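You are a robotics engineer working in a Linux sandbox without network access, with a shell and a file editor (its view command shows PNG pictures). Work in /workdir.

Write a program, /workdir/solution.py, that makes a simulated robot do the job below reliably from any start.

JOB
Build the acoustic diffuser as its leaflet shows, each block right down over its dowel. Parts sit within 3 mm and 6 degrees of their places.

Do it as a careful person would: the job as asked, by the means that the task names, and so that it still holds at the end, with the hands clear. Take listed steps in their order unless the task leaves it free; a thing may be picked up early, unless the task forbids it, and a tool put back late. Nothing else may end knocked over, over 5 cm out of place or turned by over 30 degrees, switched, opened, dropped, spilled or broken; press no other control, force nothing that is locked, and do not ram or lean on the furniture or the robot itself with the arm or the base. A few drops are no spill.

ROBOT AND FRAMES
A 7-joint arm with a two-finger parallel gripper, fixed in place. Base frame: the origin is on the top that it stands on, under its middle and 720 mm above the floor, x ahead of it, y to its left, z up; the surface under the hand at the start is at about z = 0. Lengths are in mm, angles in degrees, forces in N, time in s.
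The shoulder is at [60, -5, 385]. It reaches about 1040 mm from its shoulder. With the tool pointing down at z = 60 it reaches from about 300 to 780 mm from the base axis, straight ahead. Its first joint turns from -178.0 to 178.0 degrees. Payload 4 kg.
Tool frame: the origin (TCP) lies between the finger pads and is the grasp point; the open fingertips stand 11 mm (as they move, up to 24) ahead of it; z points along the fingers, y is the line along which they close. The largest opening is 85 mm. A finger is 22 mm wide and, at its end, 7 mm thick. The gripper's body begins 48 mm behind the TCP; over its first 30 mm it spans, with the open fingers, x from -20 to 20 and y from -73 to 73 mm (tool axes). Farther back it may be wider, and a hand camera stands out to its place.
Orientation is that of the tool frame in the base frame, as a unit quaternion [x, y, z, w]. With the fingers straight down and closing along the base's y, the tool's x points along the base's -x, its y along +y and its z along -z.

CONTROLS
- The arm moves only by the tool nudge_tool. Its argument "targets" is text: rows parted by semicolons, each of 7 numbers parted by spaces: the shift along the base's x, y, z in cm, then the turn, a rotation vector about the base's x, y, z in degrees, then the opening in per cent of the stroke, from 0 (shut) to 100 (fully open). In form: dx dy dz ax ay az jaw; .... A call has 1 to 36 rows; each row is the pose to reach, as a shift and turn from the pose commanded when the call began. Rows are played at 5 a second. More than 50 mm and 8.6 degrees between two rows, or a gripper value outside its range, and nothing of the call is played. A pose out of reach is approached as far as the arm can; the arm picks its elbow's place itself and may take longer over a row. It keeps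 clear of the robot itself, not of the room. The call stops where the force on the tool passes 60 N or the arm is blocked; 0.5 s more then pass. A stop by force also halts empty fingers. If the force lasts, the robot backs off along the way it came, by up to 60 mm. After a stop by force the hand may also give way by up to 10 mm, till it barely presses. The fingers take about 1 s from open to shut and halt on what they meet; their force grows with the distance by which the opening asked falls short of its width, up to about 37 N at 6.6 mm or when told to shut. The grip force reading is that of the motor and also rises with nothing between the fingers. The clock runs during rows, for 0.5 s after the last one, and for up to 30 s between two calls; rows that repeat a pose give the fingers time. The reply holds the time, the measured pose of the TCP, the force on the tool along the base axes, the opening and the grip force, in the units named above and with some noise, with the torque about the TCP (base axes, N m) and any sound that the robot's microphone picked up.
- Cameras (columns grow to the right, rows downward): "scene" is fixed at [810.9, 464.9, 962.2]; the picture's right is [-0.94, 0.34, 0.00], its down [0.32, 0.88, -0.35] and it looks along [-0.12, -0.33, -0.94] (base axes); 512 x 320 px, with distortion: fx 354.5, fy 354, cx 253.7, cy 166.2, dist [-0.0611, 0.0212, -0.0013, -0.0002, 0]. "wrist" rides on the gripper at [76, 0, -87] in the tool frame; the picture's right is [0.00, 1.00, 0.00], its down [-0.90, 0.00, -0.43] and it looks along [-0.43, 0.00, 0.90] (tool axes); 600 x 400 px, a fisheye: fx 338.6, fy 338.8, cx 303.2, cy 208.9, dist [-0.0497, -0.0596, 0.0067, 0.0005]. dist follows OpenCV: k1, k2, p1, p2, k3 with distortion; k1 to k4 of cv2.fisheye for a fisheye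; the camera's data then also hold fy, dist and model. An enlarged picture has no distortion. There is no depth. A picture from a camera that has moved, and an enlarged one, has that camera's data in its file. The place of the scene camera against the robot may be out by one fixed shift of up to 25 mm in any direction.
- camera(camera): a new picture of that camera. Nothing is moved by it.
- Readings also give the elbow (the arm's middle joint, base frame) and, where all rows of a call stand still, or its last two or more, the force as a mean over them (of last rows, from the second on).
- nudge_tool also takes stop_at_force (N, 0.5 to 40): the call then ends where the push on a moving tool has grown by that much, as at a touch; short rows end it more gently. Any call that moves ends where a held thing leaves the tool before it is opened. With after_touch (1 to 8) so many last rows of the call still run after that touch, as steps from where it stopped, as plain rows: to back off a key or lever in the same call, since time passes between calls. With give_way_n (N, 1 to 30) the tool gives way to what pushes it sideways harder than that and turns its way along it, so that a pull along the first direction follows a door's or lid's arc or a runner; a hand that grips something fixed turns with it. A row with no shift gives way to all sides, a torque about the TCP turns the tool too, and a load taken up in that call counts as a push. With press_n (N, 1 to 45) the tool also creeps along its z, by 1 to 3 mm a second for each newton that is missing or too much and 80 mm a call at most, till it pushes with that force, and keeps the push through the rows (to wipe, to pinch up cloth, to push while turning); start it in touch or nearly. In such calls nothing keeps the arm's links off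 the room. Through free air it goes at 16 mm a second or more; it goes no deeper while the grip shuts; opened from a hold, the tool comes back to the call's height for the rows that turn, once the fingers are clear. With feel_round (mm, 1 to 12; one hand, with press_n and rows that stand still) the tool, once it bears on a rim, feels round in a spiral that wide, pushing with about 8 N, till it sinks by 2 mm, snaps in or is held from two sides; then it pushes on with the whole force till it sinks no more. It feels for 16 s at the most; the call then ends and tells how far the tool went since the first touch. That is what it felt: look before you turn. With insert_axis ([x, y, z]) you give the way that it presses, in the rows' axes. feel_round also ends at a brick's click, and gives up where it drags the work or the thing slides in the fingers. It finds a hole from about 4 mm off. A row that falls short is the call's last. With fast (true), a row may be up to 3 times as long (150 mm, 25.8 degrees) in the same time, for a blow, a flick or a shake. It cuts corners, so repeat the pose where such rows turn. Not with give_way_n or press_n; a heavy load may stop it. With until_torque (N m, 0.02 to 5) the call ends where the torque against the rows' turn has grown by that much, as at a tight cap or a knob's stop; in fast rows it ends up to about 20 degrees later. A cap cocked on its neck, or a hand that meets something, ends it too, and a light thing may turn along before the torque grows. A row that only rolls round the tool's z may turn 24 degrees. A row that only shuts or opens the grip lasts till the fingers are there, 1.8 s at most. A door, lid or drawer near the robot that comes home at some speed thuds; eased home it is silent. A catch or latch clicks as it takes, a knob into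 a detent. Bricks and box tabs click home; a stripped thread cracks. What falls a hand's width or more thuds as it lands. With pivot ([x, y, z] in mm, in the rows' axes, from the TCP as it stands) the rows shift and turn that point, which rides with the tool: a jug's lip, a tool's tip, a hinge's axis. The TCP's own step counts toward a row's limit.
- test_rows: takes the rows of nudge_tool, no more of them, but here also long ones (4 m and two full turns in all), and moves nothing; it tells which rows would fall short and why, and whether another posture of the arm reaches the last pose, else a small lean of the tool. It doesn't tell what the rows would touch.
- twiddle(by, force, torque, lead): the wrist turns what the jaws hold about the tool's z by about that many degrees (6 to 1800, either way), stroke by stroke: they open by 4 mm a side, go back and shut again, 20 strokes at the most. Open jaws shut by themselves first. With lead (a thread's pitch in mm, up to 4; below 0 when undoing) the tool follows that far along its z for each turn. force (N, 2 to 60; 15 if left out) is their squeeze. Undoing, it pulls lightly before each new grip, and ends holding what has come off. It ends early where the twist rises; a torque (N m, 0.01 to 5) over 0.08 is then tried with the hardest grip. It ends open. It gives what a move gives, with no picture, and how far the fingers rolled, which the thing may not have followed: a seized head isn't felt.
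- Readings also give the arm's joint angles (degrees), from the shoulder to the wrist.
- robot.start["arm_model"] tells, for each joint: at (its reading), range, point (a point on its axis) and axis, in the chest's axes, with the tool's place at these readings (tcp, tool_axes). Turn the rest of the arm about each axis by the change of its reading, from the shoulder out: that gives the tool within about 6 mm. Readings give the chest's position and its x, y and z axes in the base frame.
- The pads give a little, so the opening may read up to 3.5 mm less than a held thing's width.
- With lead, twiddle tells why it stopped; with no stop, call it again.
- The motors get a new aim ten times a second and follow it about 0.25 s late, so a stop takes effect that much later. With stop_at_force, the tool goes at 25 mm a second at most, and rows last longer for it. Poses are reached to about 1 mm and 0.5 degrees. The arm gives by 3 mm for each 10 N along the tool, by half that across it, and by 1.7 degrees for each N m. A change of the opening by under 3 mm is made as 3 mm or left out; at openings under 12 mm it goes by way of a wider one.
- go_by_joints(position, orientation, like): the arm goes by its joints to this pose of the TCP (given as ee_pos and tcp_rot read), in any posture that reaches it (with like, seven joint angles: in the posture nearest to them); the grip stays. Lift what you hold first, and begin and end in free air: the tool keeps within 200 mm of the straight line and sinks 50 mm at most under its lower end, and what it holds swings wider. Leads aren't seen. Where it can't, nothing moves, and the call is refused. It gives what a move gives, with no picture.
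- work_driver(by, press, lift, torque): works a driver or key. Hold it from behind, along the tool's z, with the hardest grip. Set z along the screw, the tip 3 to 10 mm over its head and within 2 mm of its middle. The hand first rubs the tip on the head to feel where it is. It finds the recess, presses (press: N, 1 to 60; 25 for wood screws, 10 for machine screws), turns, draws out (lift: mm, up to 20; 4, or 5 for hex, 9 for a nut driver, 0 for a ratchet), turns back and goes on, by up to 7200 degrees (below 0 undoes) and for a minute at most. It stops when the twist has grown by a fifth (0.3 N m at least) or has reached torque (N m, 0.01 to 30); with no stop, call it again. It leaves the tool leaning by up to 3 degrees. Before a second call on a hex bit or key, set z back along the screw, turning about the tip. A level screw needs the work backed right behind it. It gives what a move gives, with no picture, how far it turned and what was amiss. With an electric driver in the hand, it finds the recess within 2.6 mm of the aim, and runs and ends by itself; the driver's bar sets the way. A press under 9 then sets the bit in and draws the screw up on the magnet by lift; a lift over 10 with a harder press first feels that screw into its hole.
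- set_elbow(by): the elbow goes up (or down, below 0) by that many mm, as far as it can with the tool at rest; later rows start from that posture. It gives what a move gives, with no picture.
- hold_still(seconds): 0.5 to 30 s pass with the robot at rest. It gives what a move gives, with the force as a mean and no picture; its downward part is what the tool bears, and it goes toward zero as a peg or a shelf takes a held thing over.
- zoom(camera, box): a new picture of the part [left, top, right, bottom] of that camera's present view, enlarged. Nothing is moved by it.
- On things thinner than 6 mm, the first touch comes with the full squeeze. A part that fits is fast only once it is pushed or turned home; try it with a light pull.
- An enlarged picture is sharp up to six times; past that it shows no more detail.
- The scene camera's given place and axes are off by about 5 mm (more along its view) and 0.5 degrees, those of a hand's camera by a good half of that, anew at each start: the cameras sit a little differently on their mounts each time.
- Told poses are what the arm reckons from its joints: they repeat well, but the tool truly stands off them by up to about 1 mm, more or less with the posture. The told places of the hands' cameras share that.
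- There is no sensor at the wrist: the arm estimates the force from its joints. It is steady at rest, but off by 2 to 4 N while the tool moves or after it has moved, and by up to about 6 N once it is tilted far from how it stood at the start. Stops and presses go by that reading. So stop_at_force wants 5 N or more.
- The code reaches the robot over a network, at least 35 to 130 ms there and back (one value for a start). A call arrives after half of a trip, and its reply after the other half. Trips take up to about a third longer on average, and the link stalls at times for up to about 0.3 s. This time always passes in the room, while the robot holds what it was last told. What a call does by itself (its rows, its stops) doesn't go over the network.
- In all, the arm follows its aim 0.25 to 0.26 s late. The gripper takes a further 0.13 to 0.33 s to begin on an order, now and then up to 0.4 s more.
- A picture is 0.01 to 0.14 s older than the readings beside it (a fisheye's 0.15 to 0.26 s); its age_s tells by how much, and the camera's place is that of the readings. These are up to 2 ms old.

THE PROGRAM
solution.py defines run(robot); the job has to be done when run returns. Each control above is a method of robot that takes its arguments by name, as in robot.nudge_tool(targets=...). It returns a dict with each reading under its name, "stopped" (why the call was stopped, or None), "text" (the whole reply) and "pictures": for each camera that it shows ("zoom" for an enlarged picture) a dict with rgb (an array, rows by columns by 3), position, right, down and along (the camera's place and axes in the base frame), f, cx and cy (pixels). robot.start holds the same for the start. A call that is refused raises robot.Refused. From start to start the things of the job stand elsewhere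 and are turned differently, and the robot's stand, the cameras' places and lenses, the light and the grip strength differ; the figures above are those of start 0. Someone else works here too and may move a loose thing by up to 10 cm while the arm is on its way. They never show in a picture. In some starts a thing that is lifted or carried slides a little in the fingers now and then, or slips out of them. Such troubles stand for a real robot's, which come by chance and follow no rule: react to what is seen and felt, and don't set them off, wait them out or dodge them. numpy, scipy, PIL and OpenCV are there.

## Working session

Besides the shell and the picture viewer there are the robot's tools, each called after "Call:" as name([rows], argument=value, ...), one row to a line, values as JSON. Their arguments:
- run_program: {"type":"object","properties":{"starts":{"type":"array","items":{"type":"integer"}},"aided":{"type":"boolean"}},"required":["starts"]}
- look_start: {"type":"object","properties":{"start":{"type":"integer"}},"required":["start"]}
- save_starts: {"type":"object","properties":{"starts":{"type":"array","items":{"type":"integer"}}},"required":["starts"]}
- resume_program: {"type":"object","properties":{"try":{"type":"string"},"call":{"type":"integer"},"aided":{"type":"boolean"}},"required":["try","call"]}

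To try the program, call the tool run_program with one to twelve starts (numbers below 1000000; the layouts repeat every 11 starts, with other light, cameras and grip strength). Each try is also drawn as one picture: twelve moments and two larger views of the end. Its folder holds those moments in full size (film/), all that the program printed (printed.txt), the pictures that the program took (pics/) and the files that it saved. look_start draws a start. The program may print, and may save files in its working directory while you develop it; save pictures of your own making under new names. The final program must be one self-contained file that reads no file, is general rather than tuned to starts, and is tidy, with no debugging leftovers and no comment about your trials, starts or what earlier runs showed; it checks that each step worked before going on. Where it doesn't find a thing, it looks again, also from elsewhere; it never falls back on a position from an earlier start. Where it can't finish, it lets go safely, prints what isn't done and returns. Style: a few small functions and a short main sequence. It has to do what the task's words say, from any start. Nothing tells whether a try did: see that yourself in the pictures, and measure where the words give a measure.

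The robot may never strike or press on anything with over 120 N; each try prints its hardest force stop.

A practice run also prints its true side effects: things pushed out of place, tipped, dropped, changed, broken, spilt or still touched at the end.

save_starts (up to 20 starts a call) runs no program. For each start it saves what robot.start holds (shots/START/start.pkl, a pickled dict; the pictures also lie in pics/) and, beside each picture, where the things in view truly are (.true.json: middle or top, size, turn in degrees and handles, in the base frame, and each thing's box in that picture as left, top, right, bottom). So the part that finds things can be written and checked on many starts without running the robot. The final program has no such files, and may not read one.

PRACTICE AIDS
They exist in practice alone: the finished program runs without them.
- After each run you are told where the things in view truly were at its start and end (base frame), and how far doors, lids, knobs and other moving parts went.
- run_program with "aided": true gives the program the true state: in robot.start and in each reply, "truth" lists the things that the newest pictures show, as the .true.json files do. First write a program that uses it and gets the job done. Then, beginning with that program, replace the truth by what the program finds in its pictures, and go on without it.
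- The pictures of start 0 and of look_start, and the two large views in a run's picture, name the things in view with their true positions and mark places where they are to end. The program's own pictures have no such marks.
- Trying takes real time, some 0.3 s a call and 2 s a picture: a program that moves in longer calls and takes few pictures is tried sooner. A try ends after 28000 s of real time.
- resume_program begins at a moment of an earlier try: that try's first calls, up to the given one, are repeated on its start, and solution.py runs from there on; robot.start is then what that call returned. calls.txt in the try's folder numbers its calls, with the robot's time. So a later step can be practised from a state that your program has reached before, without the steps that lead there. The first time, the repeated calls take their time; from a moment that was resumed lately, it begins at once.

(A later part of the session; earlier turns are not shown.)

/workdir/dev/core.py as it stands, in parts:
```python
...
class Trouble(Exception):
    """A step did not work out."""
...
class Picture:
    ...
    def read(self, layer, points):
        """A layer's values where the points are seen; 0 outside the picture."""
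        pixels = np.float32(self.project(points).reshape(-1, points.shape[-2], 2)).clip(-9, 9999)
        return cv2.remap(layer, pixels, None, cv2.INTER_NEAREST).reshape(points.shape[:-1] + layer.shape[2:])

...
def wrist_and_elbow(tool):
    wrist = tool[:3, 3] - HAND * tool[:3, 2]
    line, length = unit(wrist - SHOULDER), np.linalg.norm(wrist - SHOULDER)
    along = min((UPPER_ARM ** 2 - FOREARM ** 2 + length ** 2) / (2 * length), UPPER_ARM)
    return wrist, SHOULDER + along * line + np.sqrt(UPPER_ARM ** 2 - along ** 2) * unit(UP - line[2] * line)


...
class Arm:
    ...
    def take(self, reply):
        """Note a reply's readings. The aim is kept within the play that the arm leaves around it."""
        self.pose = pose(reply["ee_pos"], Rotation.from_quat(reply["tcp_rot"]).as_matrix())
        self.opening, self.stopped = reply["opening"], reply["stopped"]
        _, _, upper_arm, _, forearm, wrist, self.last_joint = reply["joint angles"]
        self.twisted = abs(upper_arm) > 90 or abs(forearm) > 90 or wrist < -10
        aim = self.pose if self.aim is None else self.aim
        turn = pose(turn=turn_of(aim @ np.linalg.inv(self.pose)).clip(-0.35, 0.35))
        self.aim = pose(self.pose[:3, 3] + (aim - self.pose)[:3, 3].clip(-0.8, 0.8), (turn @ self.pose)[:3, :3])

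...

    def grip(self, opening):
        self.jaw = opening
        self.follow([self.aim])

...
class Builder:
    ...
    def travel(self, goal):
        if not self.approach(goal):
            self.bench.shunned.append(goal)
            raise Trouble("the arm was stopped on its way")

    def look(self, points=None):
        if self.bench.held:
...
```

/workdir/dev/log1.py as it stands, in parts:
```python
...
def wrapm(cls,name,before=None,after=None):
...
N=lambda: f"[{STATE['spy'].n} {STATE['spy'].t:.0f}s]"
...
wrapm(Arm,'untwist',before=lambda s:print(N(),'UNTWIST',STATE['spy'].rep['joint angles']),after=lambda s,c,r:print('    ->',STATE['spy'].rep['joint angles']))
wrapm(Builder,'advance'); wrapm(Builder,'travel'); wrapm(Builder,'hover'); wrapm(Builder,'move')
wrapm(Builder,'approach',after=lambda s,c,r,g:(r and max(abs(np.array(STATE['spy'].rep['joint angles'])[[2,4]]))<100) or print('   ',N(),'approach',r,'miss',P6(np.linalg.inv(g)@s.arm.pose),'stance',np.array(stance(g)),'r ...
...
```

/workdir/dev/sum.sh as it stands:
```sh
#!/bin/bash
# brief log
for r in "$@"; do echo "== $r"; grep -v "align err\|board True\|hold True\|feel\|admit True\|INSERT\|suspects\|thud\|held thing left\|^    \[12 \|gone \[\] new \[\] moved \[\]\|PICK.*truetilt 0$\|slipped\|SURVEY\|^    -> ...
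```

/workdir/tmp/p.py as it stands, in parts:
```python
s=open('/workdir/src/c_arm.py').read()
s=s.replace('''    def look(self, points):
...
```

```bash
cd /workdir && python3 - <<'E'
def sub(p,a,b):
    s=open(p).read(); assert s.count(a)==1,(p,a); open(p,'w').write(s.replace(a,b))
sub('src/c_arm.py',"""        self.opening, self.stopped = reply["opening"], reply["stopped"]
""","""        self.opening, self.elbow, self.stopped = reply["opening"], reply["elbow"], reply["stopped"]
""")
sub('src/c_arm.py',"""    def grip(self, opening):
""","""    def lift_elbow(self):
        \"\"\"Raise the elbow if it has sunk towards the things on the table.\"\"\"
        room = min(wrist_and_elbow(self.pose)[1][2], 520) - self.elbow[2]
        if room > 30:
            with contextlib.suppress(self.robot.Refused):
                self.take(self.robot.set_elbow(by=room))

    def grip(self, opening):
""")
sub('src/f_skills.py',"""            raise Trouble("the arm was stopped on its way")
""","""            raise Trouble("the arm was stopped on its way")
        self.arm.lift_elbow()
""")
sub('dev/log1.py',"wrapm(Builder,'advance');","wrapm(Arm,'lift_elbow',before=lambda s:s.elbow,after=lambda s,c,r:c is s.elbow or print('   ',N(),'ELBOW',c[2],'->',s.elbow[2],STATE['spy'].rep['joint angles']))\nwrapm(Builder,'advance');")
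E
cat src/[a-z]_*.py > dev/core.py; dev/build.sh dev/log1.py; grep -c DROP solution.py
```

```text
0
```

Call:
run_program(starts=[111,112,113,114,115,116,117,118,119,120,121], aided=false)

```text
start 111: the program ran to its end; ended at 447 s after 269 calls; force stops 0; side effects: none; picture: runs/022_start111/film.png
truly, at the start (base frame, mm): diffuser board middle [649.0, 157.0, 17.0], turned 46.0 degrees; short diffuser block middle [804.0, 203.0, 15.0], turned -31.0 degrees; short diffuser block middle [686.0, 318.0, 15.0], turned 164.0 degrees; short diffuser block middle [856.0, 74.0, 15.0], turned 173.0 degrees; low diffuser block middle [528.0, 228.0, 28.0], turned 175.0 degrees; low diffuser block middle [750.0, 38.0, 28.0], turned -47.0 degrees; low diffuser block middle [457.0, 318.0, 28.0], turned 99.0 degrees; medium diffuser block middle [508.0, 89.0, 40.0], turned 127.0 degrees; medium diffuser block middle [793.0, -60.0, 40.0], turned -95.0 degrees; medium diffuser block middle [397.0, 272.0, 40.0], turned 11.0 degrees; tall diffuser block middle [685.0, -21.0, 53.0], turned 168.0 degrees; tall diffuser block middle [343.0, 104.0, 53.0], turned -87.0 degrees; tall diffuser block middle [712.0, -127.0, 53.0], turned 120.0 degrees; diffuser leaflet middle [485.0, -122.0, 133.0], turned 136.0 degrees; white jumper lead middle [351.0, 334.0, 3.0]; white jumper plug middle [445.0, 403.0, 7.0], turned 135.0 degrees
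truly, at the end (base frame, mm): diffuser board middle [649.0, 157.0, 17.0], turned 46.0 degrees; short diffuser block middle [602.0, 176.0, 35.0], turned -45.0 degrees; short diffuser block middle [684.0, 205.0, 35.0], turned 135.0 degrees; short diffuser block middle [630.0, 94.0, 35.0], turned -44.0 degrees; low diffuser block middle [630.0, 149.0, 48.0], turned 136.0 degrees; low diffuser block middle [657.0, 232.0, 48.0], turned -134.0 degrees; low diffuser block middle [685.0, 150.0, 48.0], turned 136.0 degrees; medium diffuser block middle [574.0, 149.0, 60.0], turned 135.0 degrees; medium diffuser block middle [658.0, 122.0, 60.0], turned -44.0 degrees; medium diffuser block middle [657.0, 177.0, 60.0], turned 45.0 degrees; tall diffuser block middle [712.0, 178.0, 73.0], turned -134.0 degrees; tall diffuser block middle [629.0, 204.0, 73.0], turned 136.0 degrees; tall diffuser block middle [602.0, 121.0, 73.0], turned 46.0 degrees; diffuser leaflet middle [485.0, -122.0, 133.0], turned 136.0 degrees

start 112: the program ran to its end; ended at 1121 s after 542 calls; force stops 0; side effects: none; picture: runs/022_start112/film.png
truly, at the start (base frame, mm): diffuser board middle [734.0, 226.0, 17.0], turned 49.0 degrees; short diffuser block middle [686.0, 25.0, 15.0], turned -34.0 degrees; short diffuser block middle [645.0, 353.0, 15.0], turned -18.0 degrees; short diffuser block middle [877.0, -5.0, 15.0], turned 146.0 degrees; low diffuser block middle [593.0, 443.0, 28.0], turned -90.0 degrees; low diffuser block middle [723.0, -30.0, 28.0], turned 126.0 degrees; low diffuser block middle [501.0, 363.0, 28.0], turned -134.0 degrees; medium diffuser block middle [552.0, 286.0, 40.0], turned 101.0 degrees; medium diffuser block middle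 [809.0, -36.0, 40.0], turned 132.0 degrees; medium diffuser block middle [464.0, 217.0, 40.0], turned 178.0 degrees; tall diffuser block middle [621.0, 77.0, 53.0], turned 128.0 degrees; tall diffuser block middle [369.0, 263.0, 53.0], turned -53.0 degrees; tall diffuser block middle [768.0, -112.0, 53.0], turned -126.0 degrees; white jumper plug middle [420.0, 428.0, 7.0], turned 135.0 degrees; white jumper plug middle [445.0, 403.0, 7.0], turned 135.0 degrees; red jumper plug middle [387.0, 461.0, 7.0], turned 135.0 degrees
truly, at the end (base frame, mm): diffuser board middle [734.0, 226.0, 17.0], turned 49.0 degrees; short diffuser block middle [720.0, 161.0, 35.0], turned 139.0 degrees; short diffuser block middle [686.0, 242.0, 35.0], turned -41.0 degrees; short diffuser block middle [767.0, 275.0, 35.0], turned -131.0 degrees; low diffuser block middle [737.0, 301.0, 48.0], turned -131.0 degrees; low diffuser block middle [716.0, 216.0, 48.0], turned 140.0 degrees; low diffuser block middle [771.0, 220.0, 48.0], turned -41.0 degrees; medium diffuser block middle [741.0, 246.0, 60.0], turned 139.0 degrees; medium diffuser block middle [661.0, 212.0, 60.0], turned 139.0 degrees; medium diffuser block middle [745.0, 191.0, 60.0], turned -131.0 degrees; tall diffuser block middle [796.0, 250.0, 73.0], turned 49.0 degrees; tall diffuser block middle [690.0, 186.0, 73.0], turned -131.0 degrees; tall diffuser block middle [712.0, 271.0, 73.0], turned -131.0 degrees

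start 113: the program ran to its end; ended at 459 s after 283 calls; force stops 0; side effects: none; picture: runs/022_start113/film.png
truly, at the start (base frame, mm): diffuser board middle [637.0, 147.0, 17.0], turned 134.0 degrees; short diffuser block middle [764.0, 202.0, 15.0], turned 156.0 degrees; short diffuser block middle [733.0, 293.0, 15.0], turned -34.0 degrees; short diffuser block middle [841.0, 121.0, 15.0], turned 163.0 degrees; low diffuser block middle [747.0, 429.0, 28.0], turned 126.0 degrees; low diffuser block middle [734.0, 30.0, 28.0], turned 89.0 degrees; low diffuser block middle [455.0, 204.0, 28.0], turned 158.0 degrees; medium diffuser block middle [542.0, 284.0, 40.0], turned 137.0 degrees; medium diffuser block middle [786.0, -25.0, 40.0], turned 142.0 degrees; medium diffuser block middle [506.0, 239.0, 40.0], turned 138.0 degrees; tall diffuser block middle [673.0, -18.0, 53.0], turned 166.0 degrees; tall diffuser block middle [389.0, 275.0, 53.0], turned 116.0 degrees; tall diffuser block middle [725.0, -87.0, 53.0], turned 124.0 degrees; red jumper plug middle [362.0, 486.0, 7.0], turned 135.0 degrees; red jumper lead middle [293.0, 392.0, 3.0]; red jumper plug middle [387.0, 461.0, 7.0], turned 135.0 degrees
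truly, at the end (base frame, mm): diffuser board middle [637.0, 148.0, 17.0], turned 134.0 degrees; short diffuser block middle [617.0, 100.0, 35.0], turned 134.0 degrees; short diffuser block middle [590.0, 184.0, 35.0], turned -46.0 degrees; short diffuser block middle [700.0, 127.0, 35.0], turned -136.0 degrees; low diffuser block middle [562.0, 157.0, 48.0], turned 134.0 degrees; low diffuser block middle [645.0, 183.0, 48.0], turned -136.0 degrees; low diffuser block middle [645.0, 128.0, 48.0], turned 44.0 degrees; medium diffuser block middle [644.0, 73.0, 60.0], turned 44.0 degrees; medium diffuser block middle [673.0, 155.0, 60.0], turned 134.0 degrees; medium diffuser block middle [618.0, 156.0, 60.0], turned 134.0 degrees; tall diffuser block middle [590.0, 129.0, 73.0], turned -136.0 degrees; tall diffuser block middle [618.0, 211.0, 73.0], turned 134.0 degrees; tall diffuser block middle [672.0, 100.0, 73.0], turned 134.0 degrees; diffuser leaflet middle [466.0, -40.0, 133.0], turned 137.0 degrees

start 114: the program ran to its end; ended at 464 s after 280 calls; force stops 0; side effects: none; picture: runs/022_start114/film.png
truly, at the start (base frame, mm): diffuser board middle [602.0, 112.0, 17.0], turned 57.0 degrees; short diffuser block middle [804.0, 110.0, 15.0], turned 124.0 degrees; short diffuser block middle [694.0, 279.0, 15.0], turned -55.0 degrees; short diffuser block middle [855.0, -5.0, 15.0], turned 117.0 degrees; low diffuser block middle [670.0, 354.0, 28.0], turned 153.0 degrees; low diffuser block middle [746.0, 31.0, 28.0], turned 120.0 degrees; low diffuser block middle [511.0, 373.0, 28.0], turned 155.0 degrees; medium diffuser block middle [554.0, 272.0, 40.0], turned 147.0 degrees; medium diffuser block middle [773.0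, -63.0, 40.0], turned -101.0 degrees; medium diffuser block middle [468.0, 175.0, 40.0], turned 148.0 degrees; tall diffuser block middle [648.0, -61.0, 53.0], turned 133.0 degrees; tall diffuser block middle [382.0, 257.0, 53.0], turned -83.0 degrees; tall diffuser block middle [700.0, -33.0, 53.0], turned 136.0 degrees; white jumper lead middle [351.0, 334.0, 3.0]; red jumper lead middle [293.0, 392.0, 3.0]; white jumper plug middle [445.0, 403.0, 7.0], turned 135.0 degrees
truly, at the end (base frame, mm): diffuser board middle [603.0, 112.0, 17.0], turned 58.0 degrees; short diffuser block middle [628.0, 166.0, 35.0], turned -122.0 degrees; short diffuser block middle [598.0, 46.0, 35.0], turned -32.0 degrees; short diffuser block middle [553.0, 121.0, 35.0], turned -32.0 degrees; low diffuser block middle [640.0, 112.0, 48.0], turned 58.0 degrees; low diffuser block middle [595.0, 187.0, 48.0], turned 58.0 degrees; low diffuser block middle [586.0, 100.0, 48.0], turned 58.0 degrees; medium diffuser block middle [532.0, 88.0, 60.0], turned 58.0 degrees; medium diffuser block middle [607.0, 133.0, 60.0], turned -122.0 degrees; medium diffuser block middle [619.0, 79.0, 60.0], turned 148.0 degrees; tall diffuser block middle [565.0, 67.0, 73.0], turned 58.0 degrees; tall diffuser block middle [661.0, 145.0, 73.0], turned -32.0 degrees; tall diffuser block middle [574.0, 154.0, 73.0], turned 148.0 degrees; diffuser leaflet middle [432.0, -70.0, 133.0], turned 135.0 degrees

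start 115: the program ran to its end; ended at 724 s after 412 calls; force stops 0; side effects: none; picture: runs/022_start115/film.png
truly, at the start (base frame, mm): diffuser board middle [669.0, -359.0, 17.0], turned -89.0 degrees; short diffuser block middle [595.0, -502.0, 15.0], turned 101.0 degrees; short diffuser block middle [631.0, -130.0, 15.0], turned 166.0 degrees; short diffuser block middle [676.0, -518.0, 15.0], turned 92.0 degrees; low diffuser block middle [491.0, -225.0, 28.0], turned 97.0 degrees; low diffuser block middle [429.0, -426.0, 28.0], turned 110.0 degrees; low diffuser block middle [569.0, -83.0, 28.0], turned 92.0 degrees; medium diffuser block middle [591.0, -211.0, 40.0], turned 114.0 degrees; medium diffuser block middle [553.0, -573.0, 40.0], turned 4.0 degrees; medium diffuser block middle [461.0, -328.0, 40.0], turned 28.0 degrees; tall diffuser block middle [478.0, -497.0, 53.0], turned 102.0 degrees; tall diffuser block middle [466.0, -75.0, 53.0], turned -108.0 degrees; tall diffuser block middle [437.0, -603.0, 53.0], turned 129.0 degrees; diffuser leaflet middle [269.0, -397.0, 133.0], turned 87.0 degrees
truly, at the end (base frame, mm): diffuser board middle [670.0, -359.0, 17.0], turned -90.0 degrees; short diffuser block middle [717.0, -339.0, 35.0], turned -180.0 degrees; short diffuser block middle [638.0, -301.0, 35.0], turned 90.0 degrees; short diffuser block middle [678.0, -418.0, 35.0], turned 0.0 degrees; low diffuser block middle [717.0, -417.0, 48.0], turned -89.0 degrees; low diffuser block middle [638.0, -379.0, 48.0], turned 1.0 degrees; low diffuser block middle [678.0, -340.0, 48.0], turned 90.0 degrees; medium diffuser block middle [639.0, -340.0, 60.0], turned -180.0 degrees; medium diffuser block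 middle [678.0, -379.0, 60.0], turned 90.0 degrees; medium diffuser block middle [716.0, -300.0, 60.0], turned 90.0 degrees; tall diffuser block middle [639.0, -418.0, 73.0], turned -179.0 degrees; tall diffuser block middle [677.0, -300.0, 73.0], turned -90.0 degrees; tall diffuser block middle [717.0, -378.0, 73.0], turned 0.0 degrees

start 116: the program ran to its end; ended at 441 s after 272 calls; force stops 0; side effects: none; picture: runs/022_start116/film.png
truly, at the start (base frame, mm): diffuser board middle [636.0, 178.0, 17.0], turned 50.0 degrees; short diffuser block middle [532.0, 362.0, 15.0], turned -163.0 degrees; short diffuser block middle [406.0, 315.0, 15.0], turned -112.0 degrees; short diffuser block middle [616.0, 376.0, 15.0], turned -142.0 degrees; low diffuser block middle [355.0, 75.0, 28.0], turned -112.0 degrees; low diffuser block middle [679.0, 333.0, 28.0], turned -126.0 degrees; low diffuser block middle [418.0, 26.0, 28.0], turned -168.0 degrees; medium diffuser block middle [421.0, 227.0, 40.0], turned -129.0 degrees; medium diffuser block middle [774.0, 378.0, 40.0], turned 70.0 degrees; medium diffuser block middle [531.0, 50.0, 40.0], turned 148.0 degrees; tall diffuser block middle [740.0, 286.0, 53.0], turned -129.0 degrees; tall diffuser block middle [484.0, -35.0, 53.0], turned 48.0 degrees; tall diffuser block middle [775.0, 239.0, 53.0], turned -140.0 degrees; diffuser leaflet middle [775.0, 24.0, 133.0], turned -137.0 degrees; white jumper lead middle [373.0, -73.0, 3.0]; red jumper lead middle [315.0, -131.0, 3.0]
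truly, at the end (base frame, mm): diffuser board middle [635.0, 178.0, 17.0], turned 50.0 degrees; short diffuser block middle [587.0, 194.0, 35.0], turned 140.0 degrees; short diffuser block middle [668.0, 228.0, 35.0], turned -130.0 degrees; short diffuser block middle [621.0, 113.0, 35.0], turned -41.0 degrees; low diffuser block middle [672.0, 173.0, 48.0], turned -40.0 degrees; low diffuser block middle [638.0, 253.0, 48.0], turned 50.0 degrees; low diffuser block middle [617.0, 168.0, 48.0], turned 49.0 degrees; medium diffuser block middle [562.0, 164.0, 60.0], turned -130.0 degrees; medium diffuser block middle [646.0, 143.0, 60.0], turned 50.0 degrees; medium diffuser block middle [642.0, 198.0, 60.0], turned 139.0 degrees; tall diffuser block middle [612.0, 223.0, 73.0], turned -130.0 degrees; tall diffuser block middle [697.0, 203.0, 73.0], turned 140.0 degrees; tall diffuser block middle [591.0, 138.0, 73.0], turned 140.0 degrees; diffuser leaflet middle [775.0, 24.0, 133.0], turned -137.0 degrees

start 117: the program ran to its end; ended at 604 s after 325 calls; force stops 0; side effects: none; picture: runs/022_start117/film.png
truly, at the start (base frame, mm): diffuser board middle [612.0, 119.0, 17.0], turned 151.0 degrees; short diffuser block middle [797.0, 230.0, 15.0], turned 150.0 degrees; short diffuser block middle [596.0, 354.0, 15.0], turned -38.0 degrees; short diffuser block middle [801.0, -24.0, 15.0], turned -10.0 degrees; low diffuser block middle [514.0, 344.0, 28.0], turned -129.0 degrees; low diffuser block middle [759.0, 29.0, 28.0], turned 65.0 degrees; low diffuser block middle [453.0, 310.0, 28.0], turned 128.0 degrees; medium diffuser block middle [677.0, 277.0, 40.0], turned 159.0 degrees; medium diffuser block middle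 [736.0, -113.0, 40.0], turned 98.0 degrees; medium diffuser block middle [479.0, 212.0, 40.0], turned -70.0 degrees; tall diffuser block middle [649.0, -77.0, 53.0], turned 126.0 degrees; tall diffuser block middle [414.0, 254.0, 53.0], turned -10.0 degrees; tall diffuser block middle [702.0, -15.0, 53.0], turned -175.0 degrees; diffuser leaflet middle [424.0, -54.0, 133.0], turned 135.0 degrees
truly, at the end (base frame, mm): diffuser board middle [612.0, 119.0, 17.0], turned 151.0 degrees; short diffuser block middle [679.0, 119.0, 35.0], turned 61.0 degrees; short diffuser block middle [607.0, 69.0, 35.0], turned -119.0 degrees; short diffuser block middle [557.0, 140.0, 35.0], turned -29.0 degrees; low diffuser block middle [610.0, 156.0, 48.0], turned 151.0 degrees; low diffuser block middle [539.0, 106.0, 48.0], turned -119.0 degrees; low diffuser block middle [626.0, 103.0, 48.0], turned 61.0 degrees; medium diffuser block middle [645.0, 137.0, 60.0], turned 61.0 degrees; medium diffuser block middle [642.0, 50.0, 60.0], turned 61.0 degrees; medium diffuser block middle [592.0, 122.0, 60.0], turned 152.0 degrees; tall diffuser block middle [576.0, 175.0, 73.0], turned 151.0 degrees; tall diffuser block middle [660.0, 84.0, 73.0], turned -29.0 degrees; tall diffuser block middle [573.0, 88.0, 73.0], turned -118.0 degrees; diffuser leaflet middle [424.0, -54.0, 133.0], turned 135.0 degrees

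start 118: the program ran to its end; ended at 921 s after 287 calls; force stops 0; side effects: none; picture: runs/022_start118/film.png
truly, at the start (base frame, mm): diffuser board middle [679.0, 166.0, 17.0], turned 45.0 degrees; short diffuser block middle [847.0, 81.0, 15.0], turned 144.0 degrees; short diffuser block middle [703.0, 334.0, 15.0], turned -167.0 degrees; short diffuser block middle [833.0, -28.0, 15.0], turned 100.0 degrees; low diffuser block middle [605.0, 418.0, 28.0], turned 70.0 degrees; low diffuser block middle [729.0, 19.0, 28.0], turned -121.0 degrees; low diffuser block middle [537.0, 376.0, 28.0], turned 156.0 degrees; medium diffuser block middle [479.0, 112.0, 40.0], turned 158.0 degrees; medium diffuser block middle [749.0, -59.0, 40.0], turned 123.0 degrees; medium diffuser block middle [519.0, 258.0, 40.0], turned 120.0 degrees; tall diffuser block middle [639.0, -43.0, 53.0], turned 155.0 degrees; tall diffuser block middle [366.0, 198.0, 53.0], turned 162.0 degrees; tall diffuser block middle [721.0, -121.0, 53.0], turned 136.0 degrees; red jumper lead middle [293.0, 392.0, 3.0]; white jumper lead middle [351.0, 334.0, 3.0]; red jumper plug middle [387.0, 461.0, 7.0], turned 135.0 degrees
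truly, at the end (base frame, mm): diffuser board middle [679.0, 166.0, 17.0], turned 45.0 degrees; short diffuser block middle [942.0, 53.0, 15.0], turned 136.0 degrees; short diffuser block middle [715.0, 213.0, 35.0], turned -135.0 degrees; short diffuser block middle [632.0, 185.0, 35.0], turned 45.0 degrees; low diffuser block middle [605.0, 418.0, 28.0], turned 70.0 degrees; low diffuser block middle [729.0, 19.0, 28.0], turned -121.0 degrees; low diffuser block middle [537.0, 376.0, 28.0], turned 156.0 degrees; medium diffuser block middle [479.0, 112.0, 40.0], turned 158.0 degrees; medium diffuser block middle [749.0, -59.0, 40.0], turned 123.0 degrees; medium diffuser block middle [519.0, 258.0, 40.0], turned 120.0 degrees; tall diffuser block middle [639.0, -43.0, 53.0], turned 155.0 degrees; tall diffuser block middle [366.0, 198.0, 53.0], turned 162.0 degrees; tall diffuser block middle [721.0, -121.0, 53.0], turned 136.0 degrees; diffuser leaflet middle [423.0, -59.0, 133.0], turned 136.0 degrees

start 119: the program ran to its end; ended at 443 s after 275 calls; force stops 0; side effects: none; picture: runs/022_start119/film.png
truly, at the start (base frame, mm): diffuser board middle [705.0, 221.0, 17.0], turned 59.0 degrees; short diffuser block middle [690.0, 21.0, 15.0], turned 142.0 degrees; short diffuser block middle [532.0, 316.0, 15.0], turned 145.0 degrees; short diffuser block middle [844.0, 80.0, 15.0], turned 104.0 degrees; low diffuser block middle [489.0, 367.0, 28.0], turned 155.0 degrees; low diffuser block middle [589.0, 62.0, 28.0], turned 129.0 degrees; low diffuser block middle [436.0, 322.0, 28.0], turned -53.0 degrees; medium diffuser block middle [502.0, 221.0, 40.0], turned 113.0 degrees; medium diffuser block middle [788.0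, -28.0, 40.0], turned 125.0 degrees; medium diffuser block middle [488.0, 112.0, 40.0], turned -122.0 degrees; tall diffuser block middle [720.0, -68.0, 53.0], turned 147.0 degrees; tall diffuser block middle [343.0, 154.0, 53.0], turned -24.0 degrees; tall diffuser block middle [751.0, -139.0, 53.0], turned -170.0 degrees; white jumper lead middle [351.0, 334.0, 3.0]; white jumper plug middle [445.0, 403.0, 7.0], turned 135.0 degrees; white jumper plug middle [420.0, 428.0, 7.0], turned 135.0 degrees
truly, at the end (base frame, mm): diffuser board middle [705.0, 221.0, 17.0], turned 59.0 degrees; short diffuser block middle [655.0, 229.0, 35.0], turned -121.0 degrees; short diffuser block middle [702.0, 155.0, 35.0], turned 149.0 degrees; short diffuser block middle [728.0, 276.0, 35.0], turned 149.0 degrees; low diffuser block middle [695.0, 296.0, 48.0], turned -121.0 degrees; low diffuser block middle [742.0, 222.0, 48.0], turned 149.0 degrees; low diffuser block middle [688.0, 209.0, 48.0], turned -31.0 degrees; medium diffuser block middle [635.0, 196.0, 60.0], turned 149.0 degrees; medium diffuser block middle [722.0, 189.0, 60.0], turned 149.0 degrees; medium diffuser block middle [708.0, 242.0, 60.0], turned -121.0 degrees; tall diffuser block middle [668.0, 175.0, 73.0], turned 149.0 degrees; tall diffuser block middle [675.0, 262.0, 73.0], turned -121.0 degrees; tall diffuser block middle [762.0, 255.0, 73.0], turned -121.0 degrees

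start 120: the program ran to its end; ended at 613 s after 320 calls; force stops 0; side effects: none; picture: runs/022_start120/film.png
truly, at the start (base frame, mm): diffuser board middle [539.0, 238.0, 17.0], turned -151.0 degrees; short diffuser block middle [609.0, 408.0, 15.0], turned -140.0 degrees; short diffuser block middle [417.0, 125.0, 15.0], turned 131.0 degrees; short diffuser block middle [583.0, 465.0, 15.0], turned -121.0 degrees; low diffuser block middle [346.0, 101.0, 28.0], turned -128.0 degrees; low diffuser block middle [702.0, 333.0, 28.0], turned -32.0 degrees; low diffuser block middle [441.0, 64.0, 28.0], turned -151.0 degrees; medium diffuser block middle [604.0, 89.0, 40.0], turned -142.0 degrees; medium diffuser block middle [750.0, 388.0, 40.0], turned -96.0 degrees; medium diffuser block middle [555.0, 22.0, 40.0], turned 154.0 degrees; tall diffuser block middle [716.0, 162.0, 53.0], turned -146.0 degrees; tall diffuser block middle [483.0, 2.0, 53.0], turned 111.0 degrees; tall diffuser block middle [779.0, 316.0, 53.0], turned -149.0 degrees; diffuser leaflet middle [808.0, 34.0, 133.0], turned -135.0 degrees; white jumper plug middle [304.0, 21.0, 7.0], turned -135.0 degrees; white jumper lead middle [373.0, -73.0, 3.0]
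truly, at the end (base frame, mm): diffuser board middle [539.0, 238.0, 17.0], turned -151.0 degrees; short diffuser block middle [492.0, 203.0, 35.0], turned 29.0 degrees; short diffuser block middle [579.0, 206.0, 35.0], turned 29.0 degrees; short diffuser block middle [575.0, 294.0, 35.0], turned -61.0 degrees; low diffuser block middle [507.0, 256.0, 48.0], turned -61.0 degrees; low diffuser block middle [560.0, 240.0, 48.0], turned 29.0 degrees; low diffuser block middle [511.0, 168.0, 48.0], turned -151.0 degrees; medium diffuser block middle [613.0, 225.0, 60.0], turned -151.0 degrees; medium diffuser block middle [526.0, 222.0, 60.0], turned -61.0 degrees; medium diffuser block middle [541.0, 275.0, 60.0], turned -151.0 degrees; tall diffuser block middle [545.0, 188.0, 73.0], turned -61.0 degrees; tall diffuser block middle [473.0, 237.0, 73.0], turned 119.0 degrees; tall diffuser block middle [594.0, 259.0, 73.0], turned 118.0 degrees; diffuser leaflet middle [808.0, 34.0, 133.0], turned -135.0 degrees

start 121: the program ran to its end; ended at 443 s after 273 calls; force stops 0; side effects: none; picture: runs/022_start121/film.png
truly, at the start (base frame, mm): diffuser board middle [737.0, 255.0, 17.0], turned 134.0 degrees; short diffuser block middle [821.0, 116.0, 15.0], turned 118.0 degrees; short diffuser block middle [535.0, 276.0, 15.0], turned -139.0 degrees; short diffuser block middle [846.0, 48.0, 15.0], turned 115.0 degrees; low diffuser block middle [637.0, 366.0, 28.0], turned 48.0 degrees; low diffuser block middle [704.0, 109.0, 28.0], turned 151.0 degrees; low diffuser block middle [468.0, 324.0, 28.0], turned 148.0 degrees; medium diffuser block middle [491.0, 190.0, 40.0], turned -54.0 degrees; medium diffuser block middle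 [782.0, -31.0, 40.0], turned -92.0 degrees; medium diffuser block middle [373.0, 168.0, 40.0], turned 22.0 degrees; tall diffuser block middle [615.0, 52.0, 53.0], turned 159.0 degrees; tall diffuser block middle [355.0, 248.0, 53.0], turned -175.0 degrees; tall diffuser block middle [704.0, -57.0, 53.0], turned 148.0 degrees; red jumper lead middle [293.0, 392.0, 3.0]; white jumper lead middle [351.0, 334.0, 3.0]; red jumper plug middle [387.0, 461.0, 7.0], turned 135.0 degrees
truly, at the end (base frame, mm): diffuser board middle [737.0, 255.0, 17.0], turned 134.0 degrees; short diffuser block middle [717.0, 208.0, 35.0], turned 44.0 degrees; short diffuser block middle [801.0, 235.0, 35.0], turned -46.0 degrees; short diffuser block middle [691.0, 291.0, 35.0], turned 44.0 degrees; low diffuser block middle [745.0, 235.0, 48.0], turned 134.0 degrees; low diffuser block middle [746.0, 291.0, 48.0], turned 134.0 degrees; low diffuser block middle [663.0, 264.0, 48.0], turned 134.0 degrees; medium diffuser block middle [718.0, 264.0, 60.0], turned -46.0 degrees; medium diffuser block middle [744.0, 180.0, 60.0], turned -46.0 degrees; medium diffuser block middle [774.0, 262.0, 60.0], turned 134.0 degrees; tall diffuser block middle [690.0, 236.0, 73.0], turned -136.0 degrees; tall diffuser block middle [773.0, 207.0, 73.0], turned -136.0 degrees; tall diffuser block middle [719.0, 318.0, 73.0], turned -136.0 degrees
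```

```bash
cd /workdir && ls && wc -l src/*.py && dev/sum.sh 022_start118 | head -150
```

```text
__pycache__
dev
pics
runs
shots
solution.py
src
start0
tmp
  270 src/a_head.py
  372 src/b_vision.py
  158 src/c_arm.py
  173 src/d_bench.py
  161 src/e_plan.py
  303 src/f_skills.py
   31 src/g_main.py
 1468 total
== 022_start118
    [16 34s] gone [] new ['short(833.0,-28.1,15.8/10 tilt 0)'] moved [] doubted []
    [20 44s] gone ['medium(520.3,259.5,40.2/31 tilt 0)'] new [] moved [] doubted ['short(704.1,334.1,14.2/12 tilt 1)', 'medium(520.3,259.5,40.2/31 tilt 0)']
    [22 48s] gone ['medium(478.6,113.0,39.3/-23 tilt 0)'] new [] moved [] doubted ['medium(478.6,113.0,39.3/-23 tilt 0)']
    [24 53s] gone ['short(833.2,-29.4,16.1/10 tilt 0)'] new [] moved [] doubted ['short(848.5,79.3,14.2/-36 tilt 1)', 'short(833.2,-29.4,16.1/10 tilt 0)']
    [28 62s] inspect True [0.23 1.  ] 
    [34 78s] fallen m 0.76 short(519.2,258.5,65.1/30 tilt 0) true?
    [40 106s] fallen m 0.49 medium(480.0,112.0,31.4/67 tilt 0) true?
[45 132s] UNTWIST [-76.9, 85.5, -105.4, 56.2, 48.6, 90.9, 70.2]
    [49 142s] fallen m 0.98 medium(749.3,-59.2,39.2/33 tilt 0) true?
    [55 170s] gone ['medium(749.3,-59.2,40.0/33 tilt 0)'] new [] moved [] doubted ['medium(749.3,-59.2,40.0/33 tilt 0)']
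    [57 175s] gone ['short(849.1,79.8,14.3/-37 tilt 1)'] new [] moved [] doubted ['short(849.1,79.8,14.3/-37 tilt 1)']
    [59 180s] inspect True [0.1 1. ] 
    [65 191s] fallen m 0.74 short(846.9,79.1,12.2/143 tilt 3) true?
    [71 220s] fallen m 0.48 medium(479.2,111.7,29.7/67 tilt 1) true?
    [77 249s] fallen m 0.54 medium(518.1,258.8,25.8/30 tilt 10) true?
[77 249s] PICK short(518.0,259.0,67.4/30 tilt 1) lean -1 roll 1 blean 0 true?
    [81 267s] gone ['short(519.1,257.9,64.5/30 tilt 1)'] new ['medium(519.2,258.1,39.5/30 tilt 0)'] moved [] doubted ['short(519.1,257.9,64.5/30 tilt 1)']
[81 267s] TROUBLE in pick: things no longer stand as planned
    [86 281s] gone [] new ['short(832.5,-28.3,15.3/10 tilt 0)'] moved [] doubted ['short(847.8,80.5,14.3/144 tilt 0)']
    [88 287s] gone [] new ['medium(478.3,113.3,39.6/-23 tilt 0)'] moved [] doubted []
    [94 300s] gone ['short(847.6,79.1,13.9/144 tilt 1)', 'short(832.6,-29.7,15.2/10 tilt 0)'] new [] moved [] doubted ['short(847.6,79.1,13.9/144 tilt 1)', 'short(832.6,-
    [98 309s] inspect True [0.24 0.95] 
    [104 322s] fallen m 0.42 short(736.2,187.7,16.7/135 tilt 59) true?
    [104 322s] fallen m 0.39 short(708.8,198.1,115.7/3 tilt 50) true?
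    [110 355s] fallen m 0.40 short(646.6,109.9,22.8/-50 tilt 73) true?
    [116 376s] fallen m 1.00 medium(748.3,-59.4,38.8/32 tilt 0) true?
[117 386s] UNTWIST [-77.5, 83.7, -101.2, 56.3, 44.9, 88.6, 71.5]
    [125 410s] gone ['medium(748.2,-59.5,40.0/32 tilt 0)'] new [] moved [] doubted ['medium(748.2,-59.5,40.0/32 tilt 0)']
    [129 420s] inspect True [0.22 1.  ] 
    [135 433s] fallen m 0.44 short(710.1,227.3,7.9/53 tilt 83) true?
    [135 433s] fallen m 0.37 short(705.1,211.6,106.7/-128 tilt 37) true?
    [141 462s] fallen m 0.97 short(847.4,80.5,14.6/-36 tilt 0) true?
[146 484s] UNTWIST [-49.4, 54.0, 14.1, 59.1, 126.6, -94.1, -55.2]
    [150 499s] fallen m 0.98 medium(748.9,-60.3,38.0/33 tilt 0) true?
[150 499s] PICK short(704.0,333.1,14.2/12 tilt 1) lean 9 roll -15 blean 8 true?
  ..placed x1
    [172 548s] gone ['medium(749.0,-60.4,40.0/33 tilt 0)'] new ['short(833.1,-28.5,15.4/10 tilt 0)'] moved [] doubted ['medium(749.0,-60.4,40.0/33 tilt 0)']
    [178 562s] gone ['medium(478.5,112.6,39.6/-23 tilt 0)'] new [] moved [] doubted ['medium(520.4,258.5,39.7/30 tilt 0)', 'medium(478.5,112.6,39.6/-23 tilt 0)']
    [180 566s] gone ['medium(520.4,258.5,39.7/30 tilt 0)'] new [] moved [] doubted ['medium(520.4,258.5,39.7/30 tilt 0)']
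    [184 573s] inspect True [0.24 1.  ] 
    [190 590s] fallen m 0.49 medium(480.3,111.8,27.7/67 tilt 0) true?
    [196 616s] fallen m 0.99 medium(519.4,258.8,40.6/30 tilt 0) true?
    [198 634s] gone ['short(832.6,-29.4,15.7/10 tilt 0)'] new [] moved [] doubted ['short(846.7,81.1,14.6/-36 tilt 1)', 'short(832.6,-29.4,15.7/10 tilt 0)']
    [206 656s] inspect True [0.1 1. ] 
    [212 668s] fallen m 0.41 short(645.0,202.4,10.4/45 tilt 14) true?
    [218 690s] fallen m 0.58 short(679.7,237.3,25.9/165 tilt 59) true?
    [218 690s] fallen m 0.43 short(643.2,206.8,7.8/120 tilt 78) true?
    [224 724s] fallen m 0.49 medium(479.9,111.9,27.3/67 tilt 1) true?
    [230 748s] fallen m 1.00 medium(749.0,-59.6,38.3/33 tilt 0) true?
[230 748s] PICK short(849.4,79.3,14.9/-37 tilt 1) lean 20 roll -43 blean 20 true?
    [232 761s] gone [] new ['short(834.3,-28.5,15.7/10 tilt 0)'] moved [] doubted []
    [234 763s] gone ['short(848.1,81.2,15.1/-37 tilt 1)'] new [] moved [] doubted ['short(848.1,81.2,15.1/-37 tilt 1)']
[234 763s] TROUBLE in pick: things no longer stand as planned
    [237 769s] gone ['medium(749.1,-58.8,40.4/33 tilt 0)'] new [] moved [] doubted ['medium(749.1,-58.8,40.4/33 tilt 0)']
    [241 782s] gone [] new ['medium(478.5,113.1,39.6/-22 tilt 0)'] moved [] doubted []
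    [251 804s] inspect True [0.17 1.  ] 
    [257 813s] fallen m 0.98 short(942.8,51.7,14.9/46 tilt 1) true?
[262 834s] UNTWIST [-42.3, 56.3, 31.0, 58.9, 115.0, -101.5, -51.1]
    [266 849s] fallen m 0.97 medium(748.9,-60.3,41.1/33 tilt 0) true?
[266 849s] PICK short(834.0,-29.3,15.5/10 tilt 1) lean 15 roll 12 blean 15 true?
  ..placed x1
[284 886s] TROUBLE in make_way: no block can be grasped
[284 886s] TROUBLE in make_way: no block can be grasped
[284 886s] TROUBLE in make_way: no block can be grasped
[284 886s] TROUBLE in make_way: no block can be grasped
[284 886s] TROUBLE in make_way: no block can be grasped
Not done, 10 blocks are not set: no block can be grasped.
    [287 921s] inspect True [0.98 1.  ] 
END cpu 359
```

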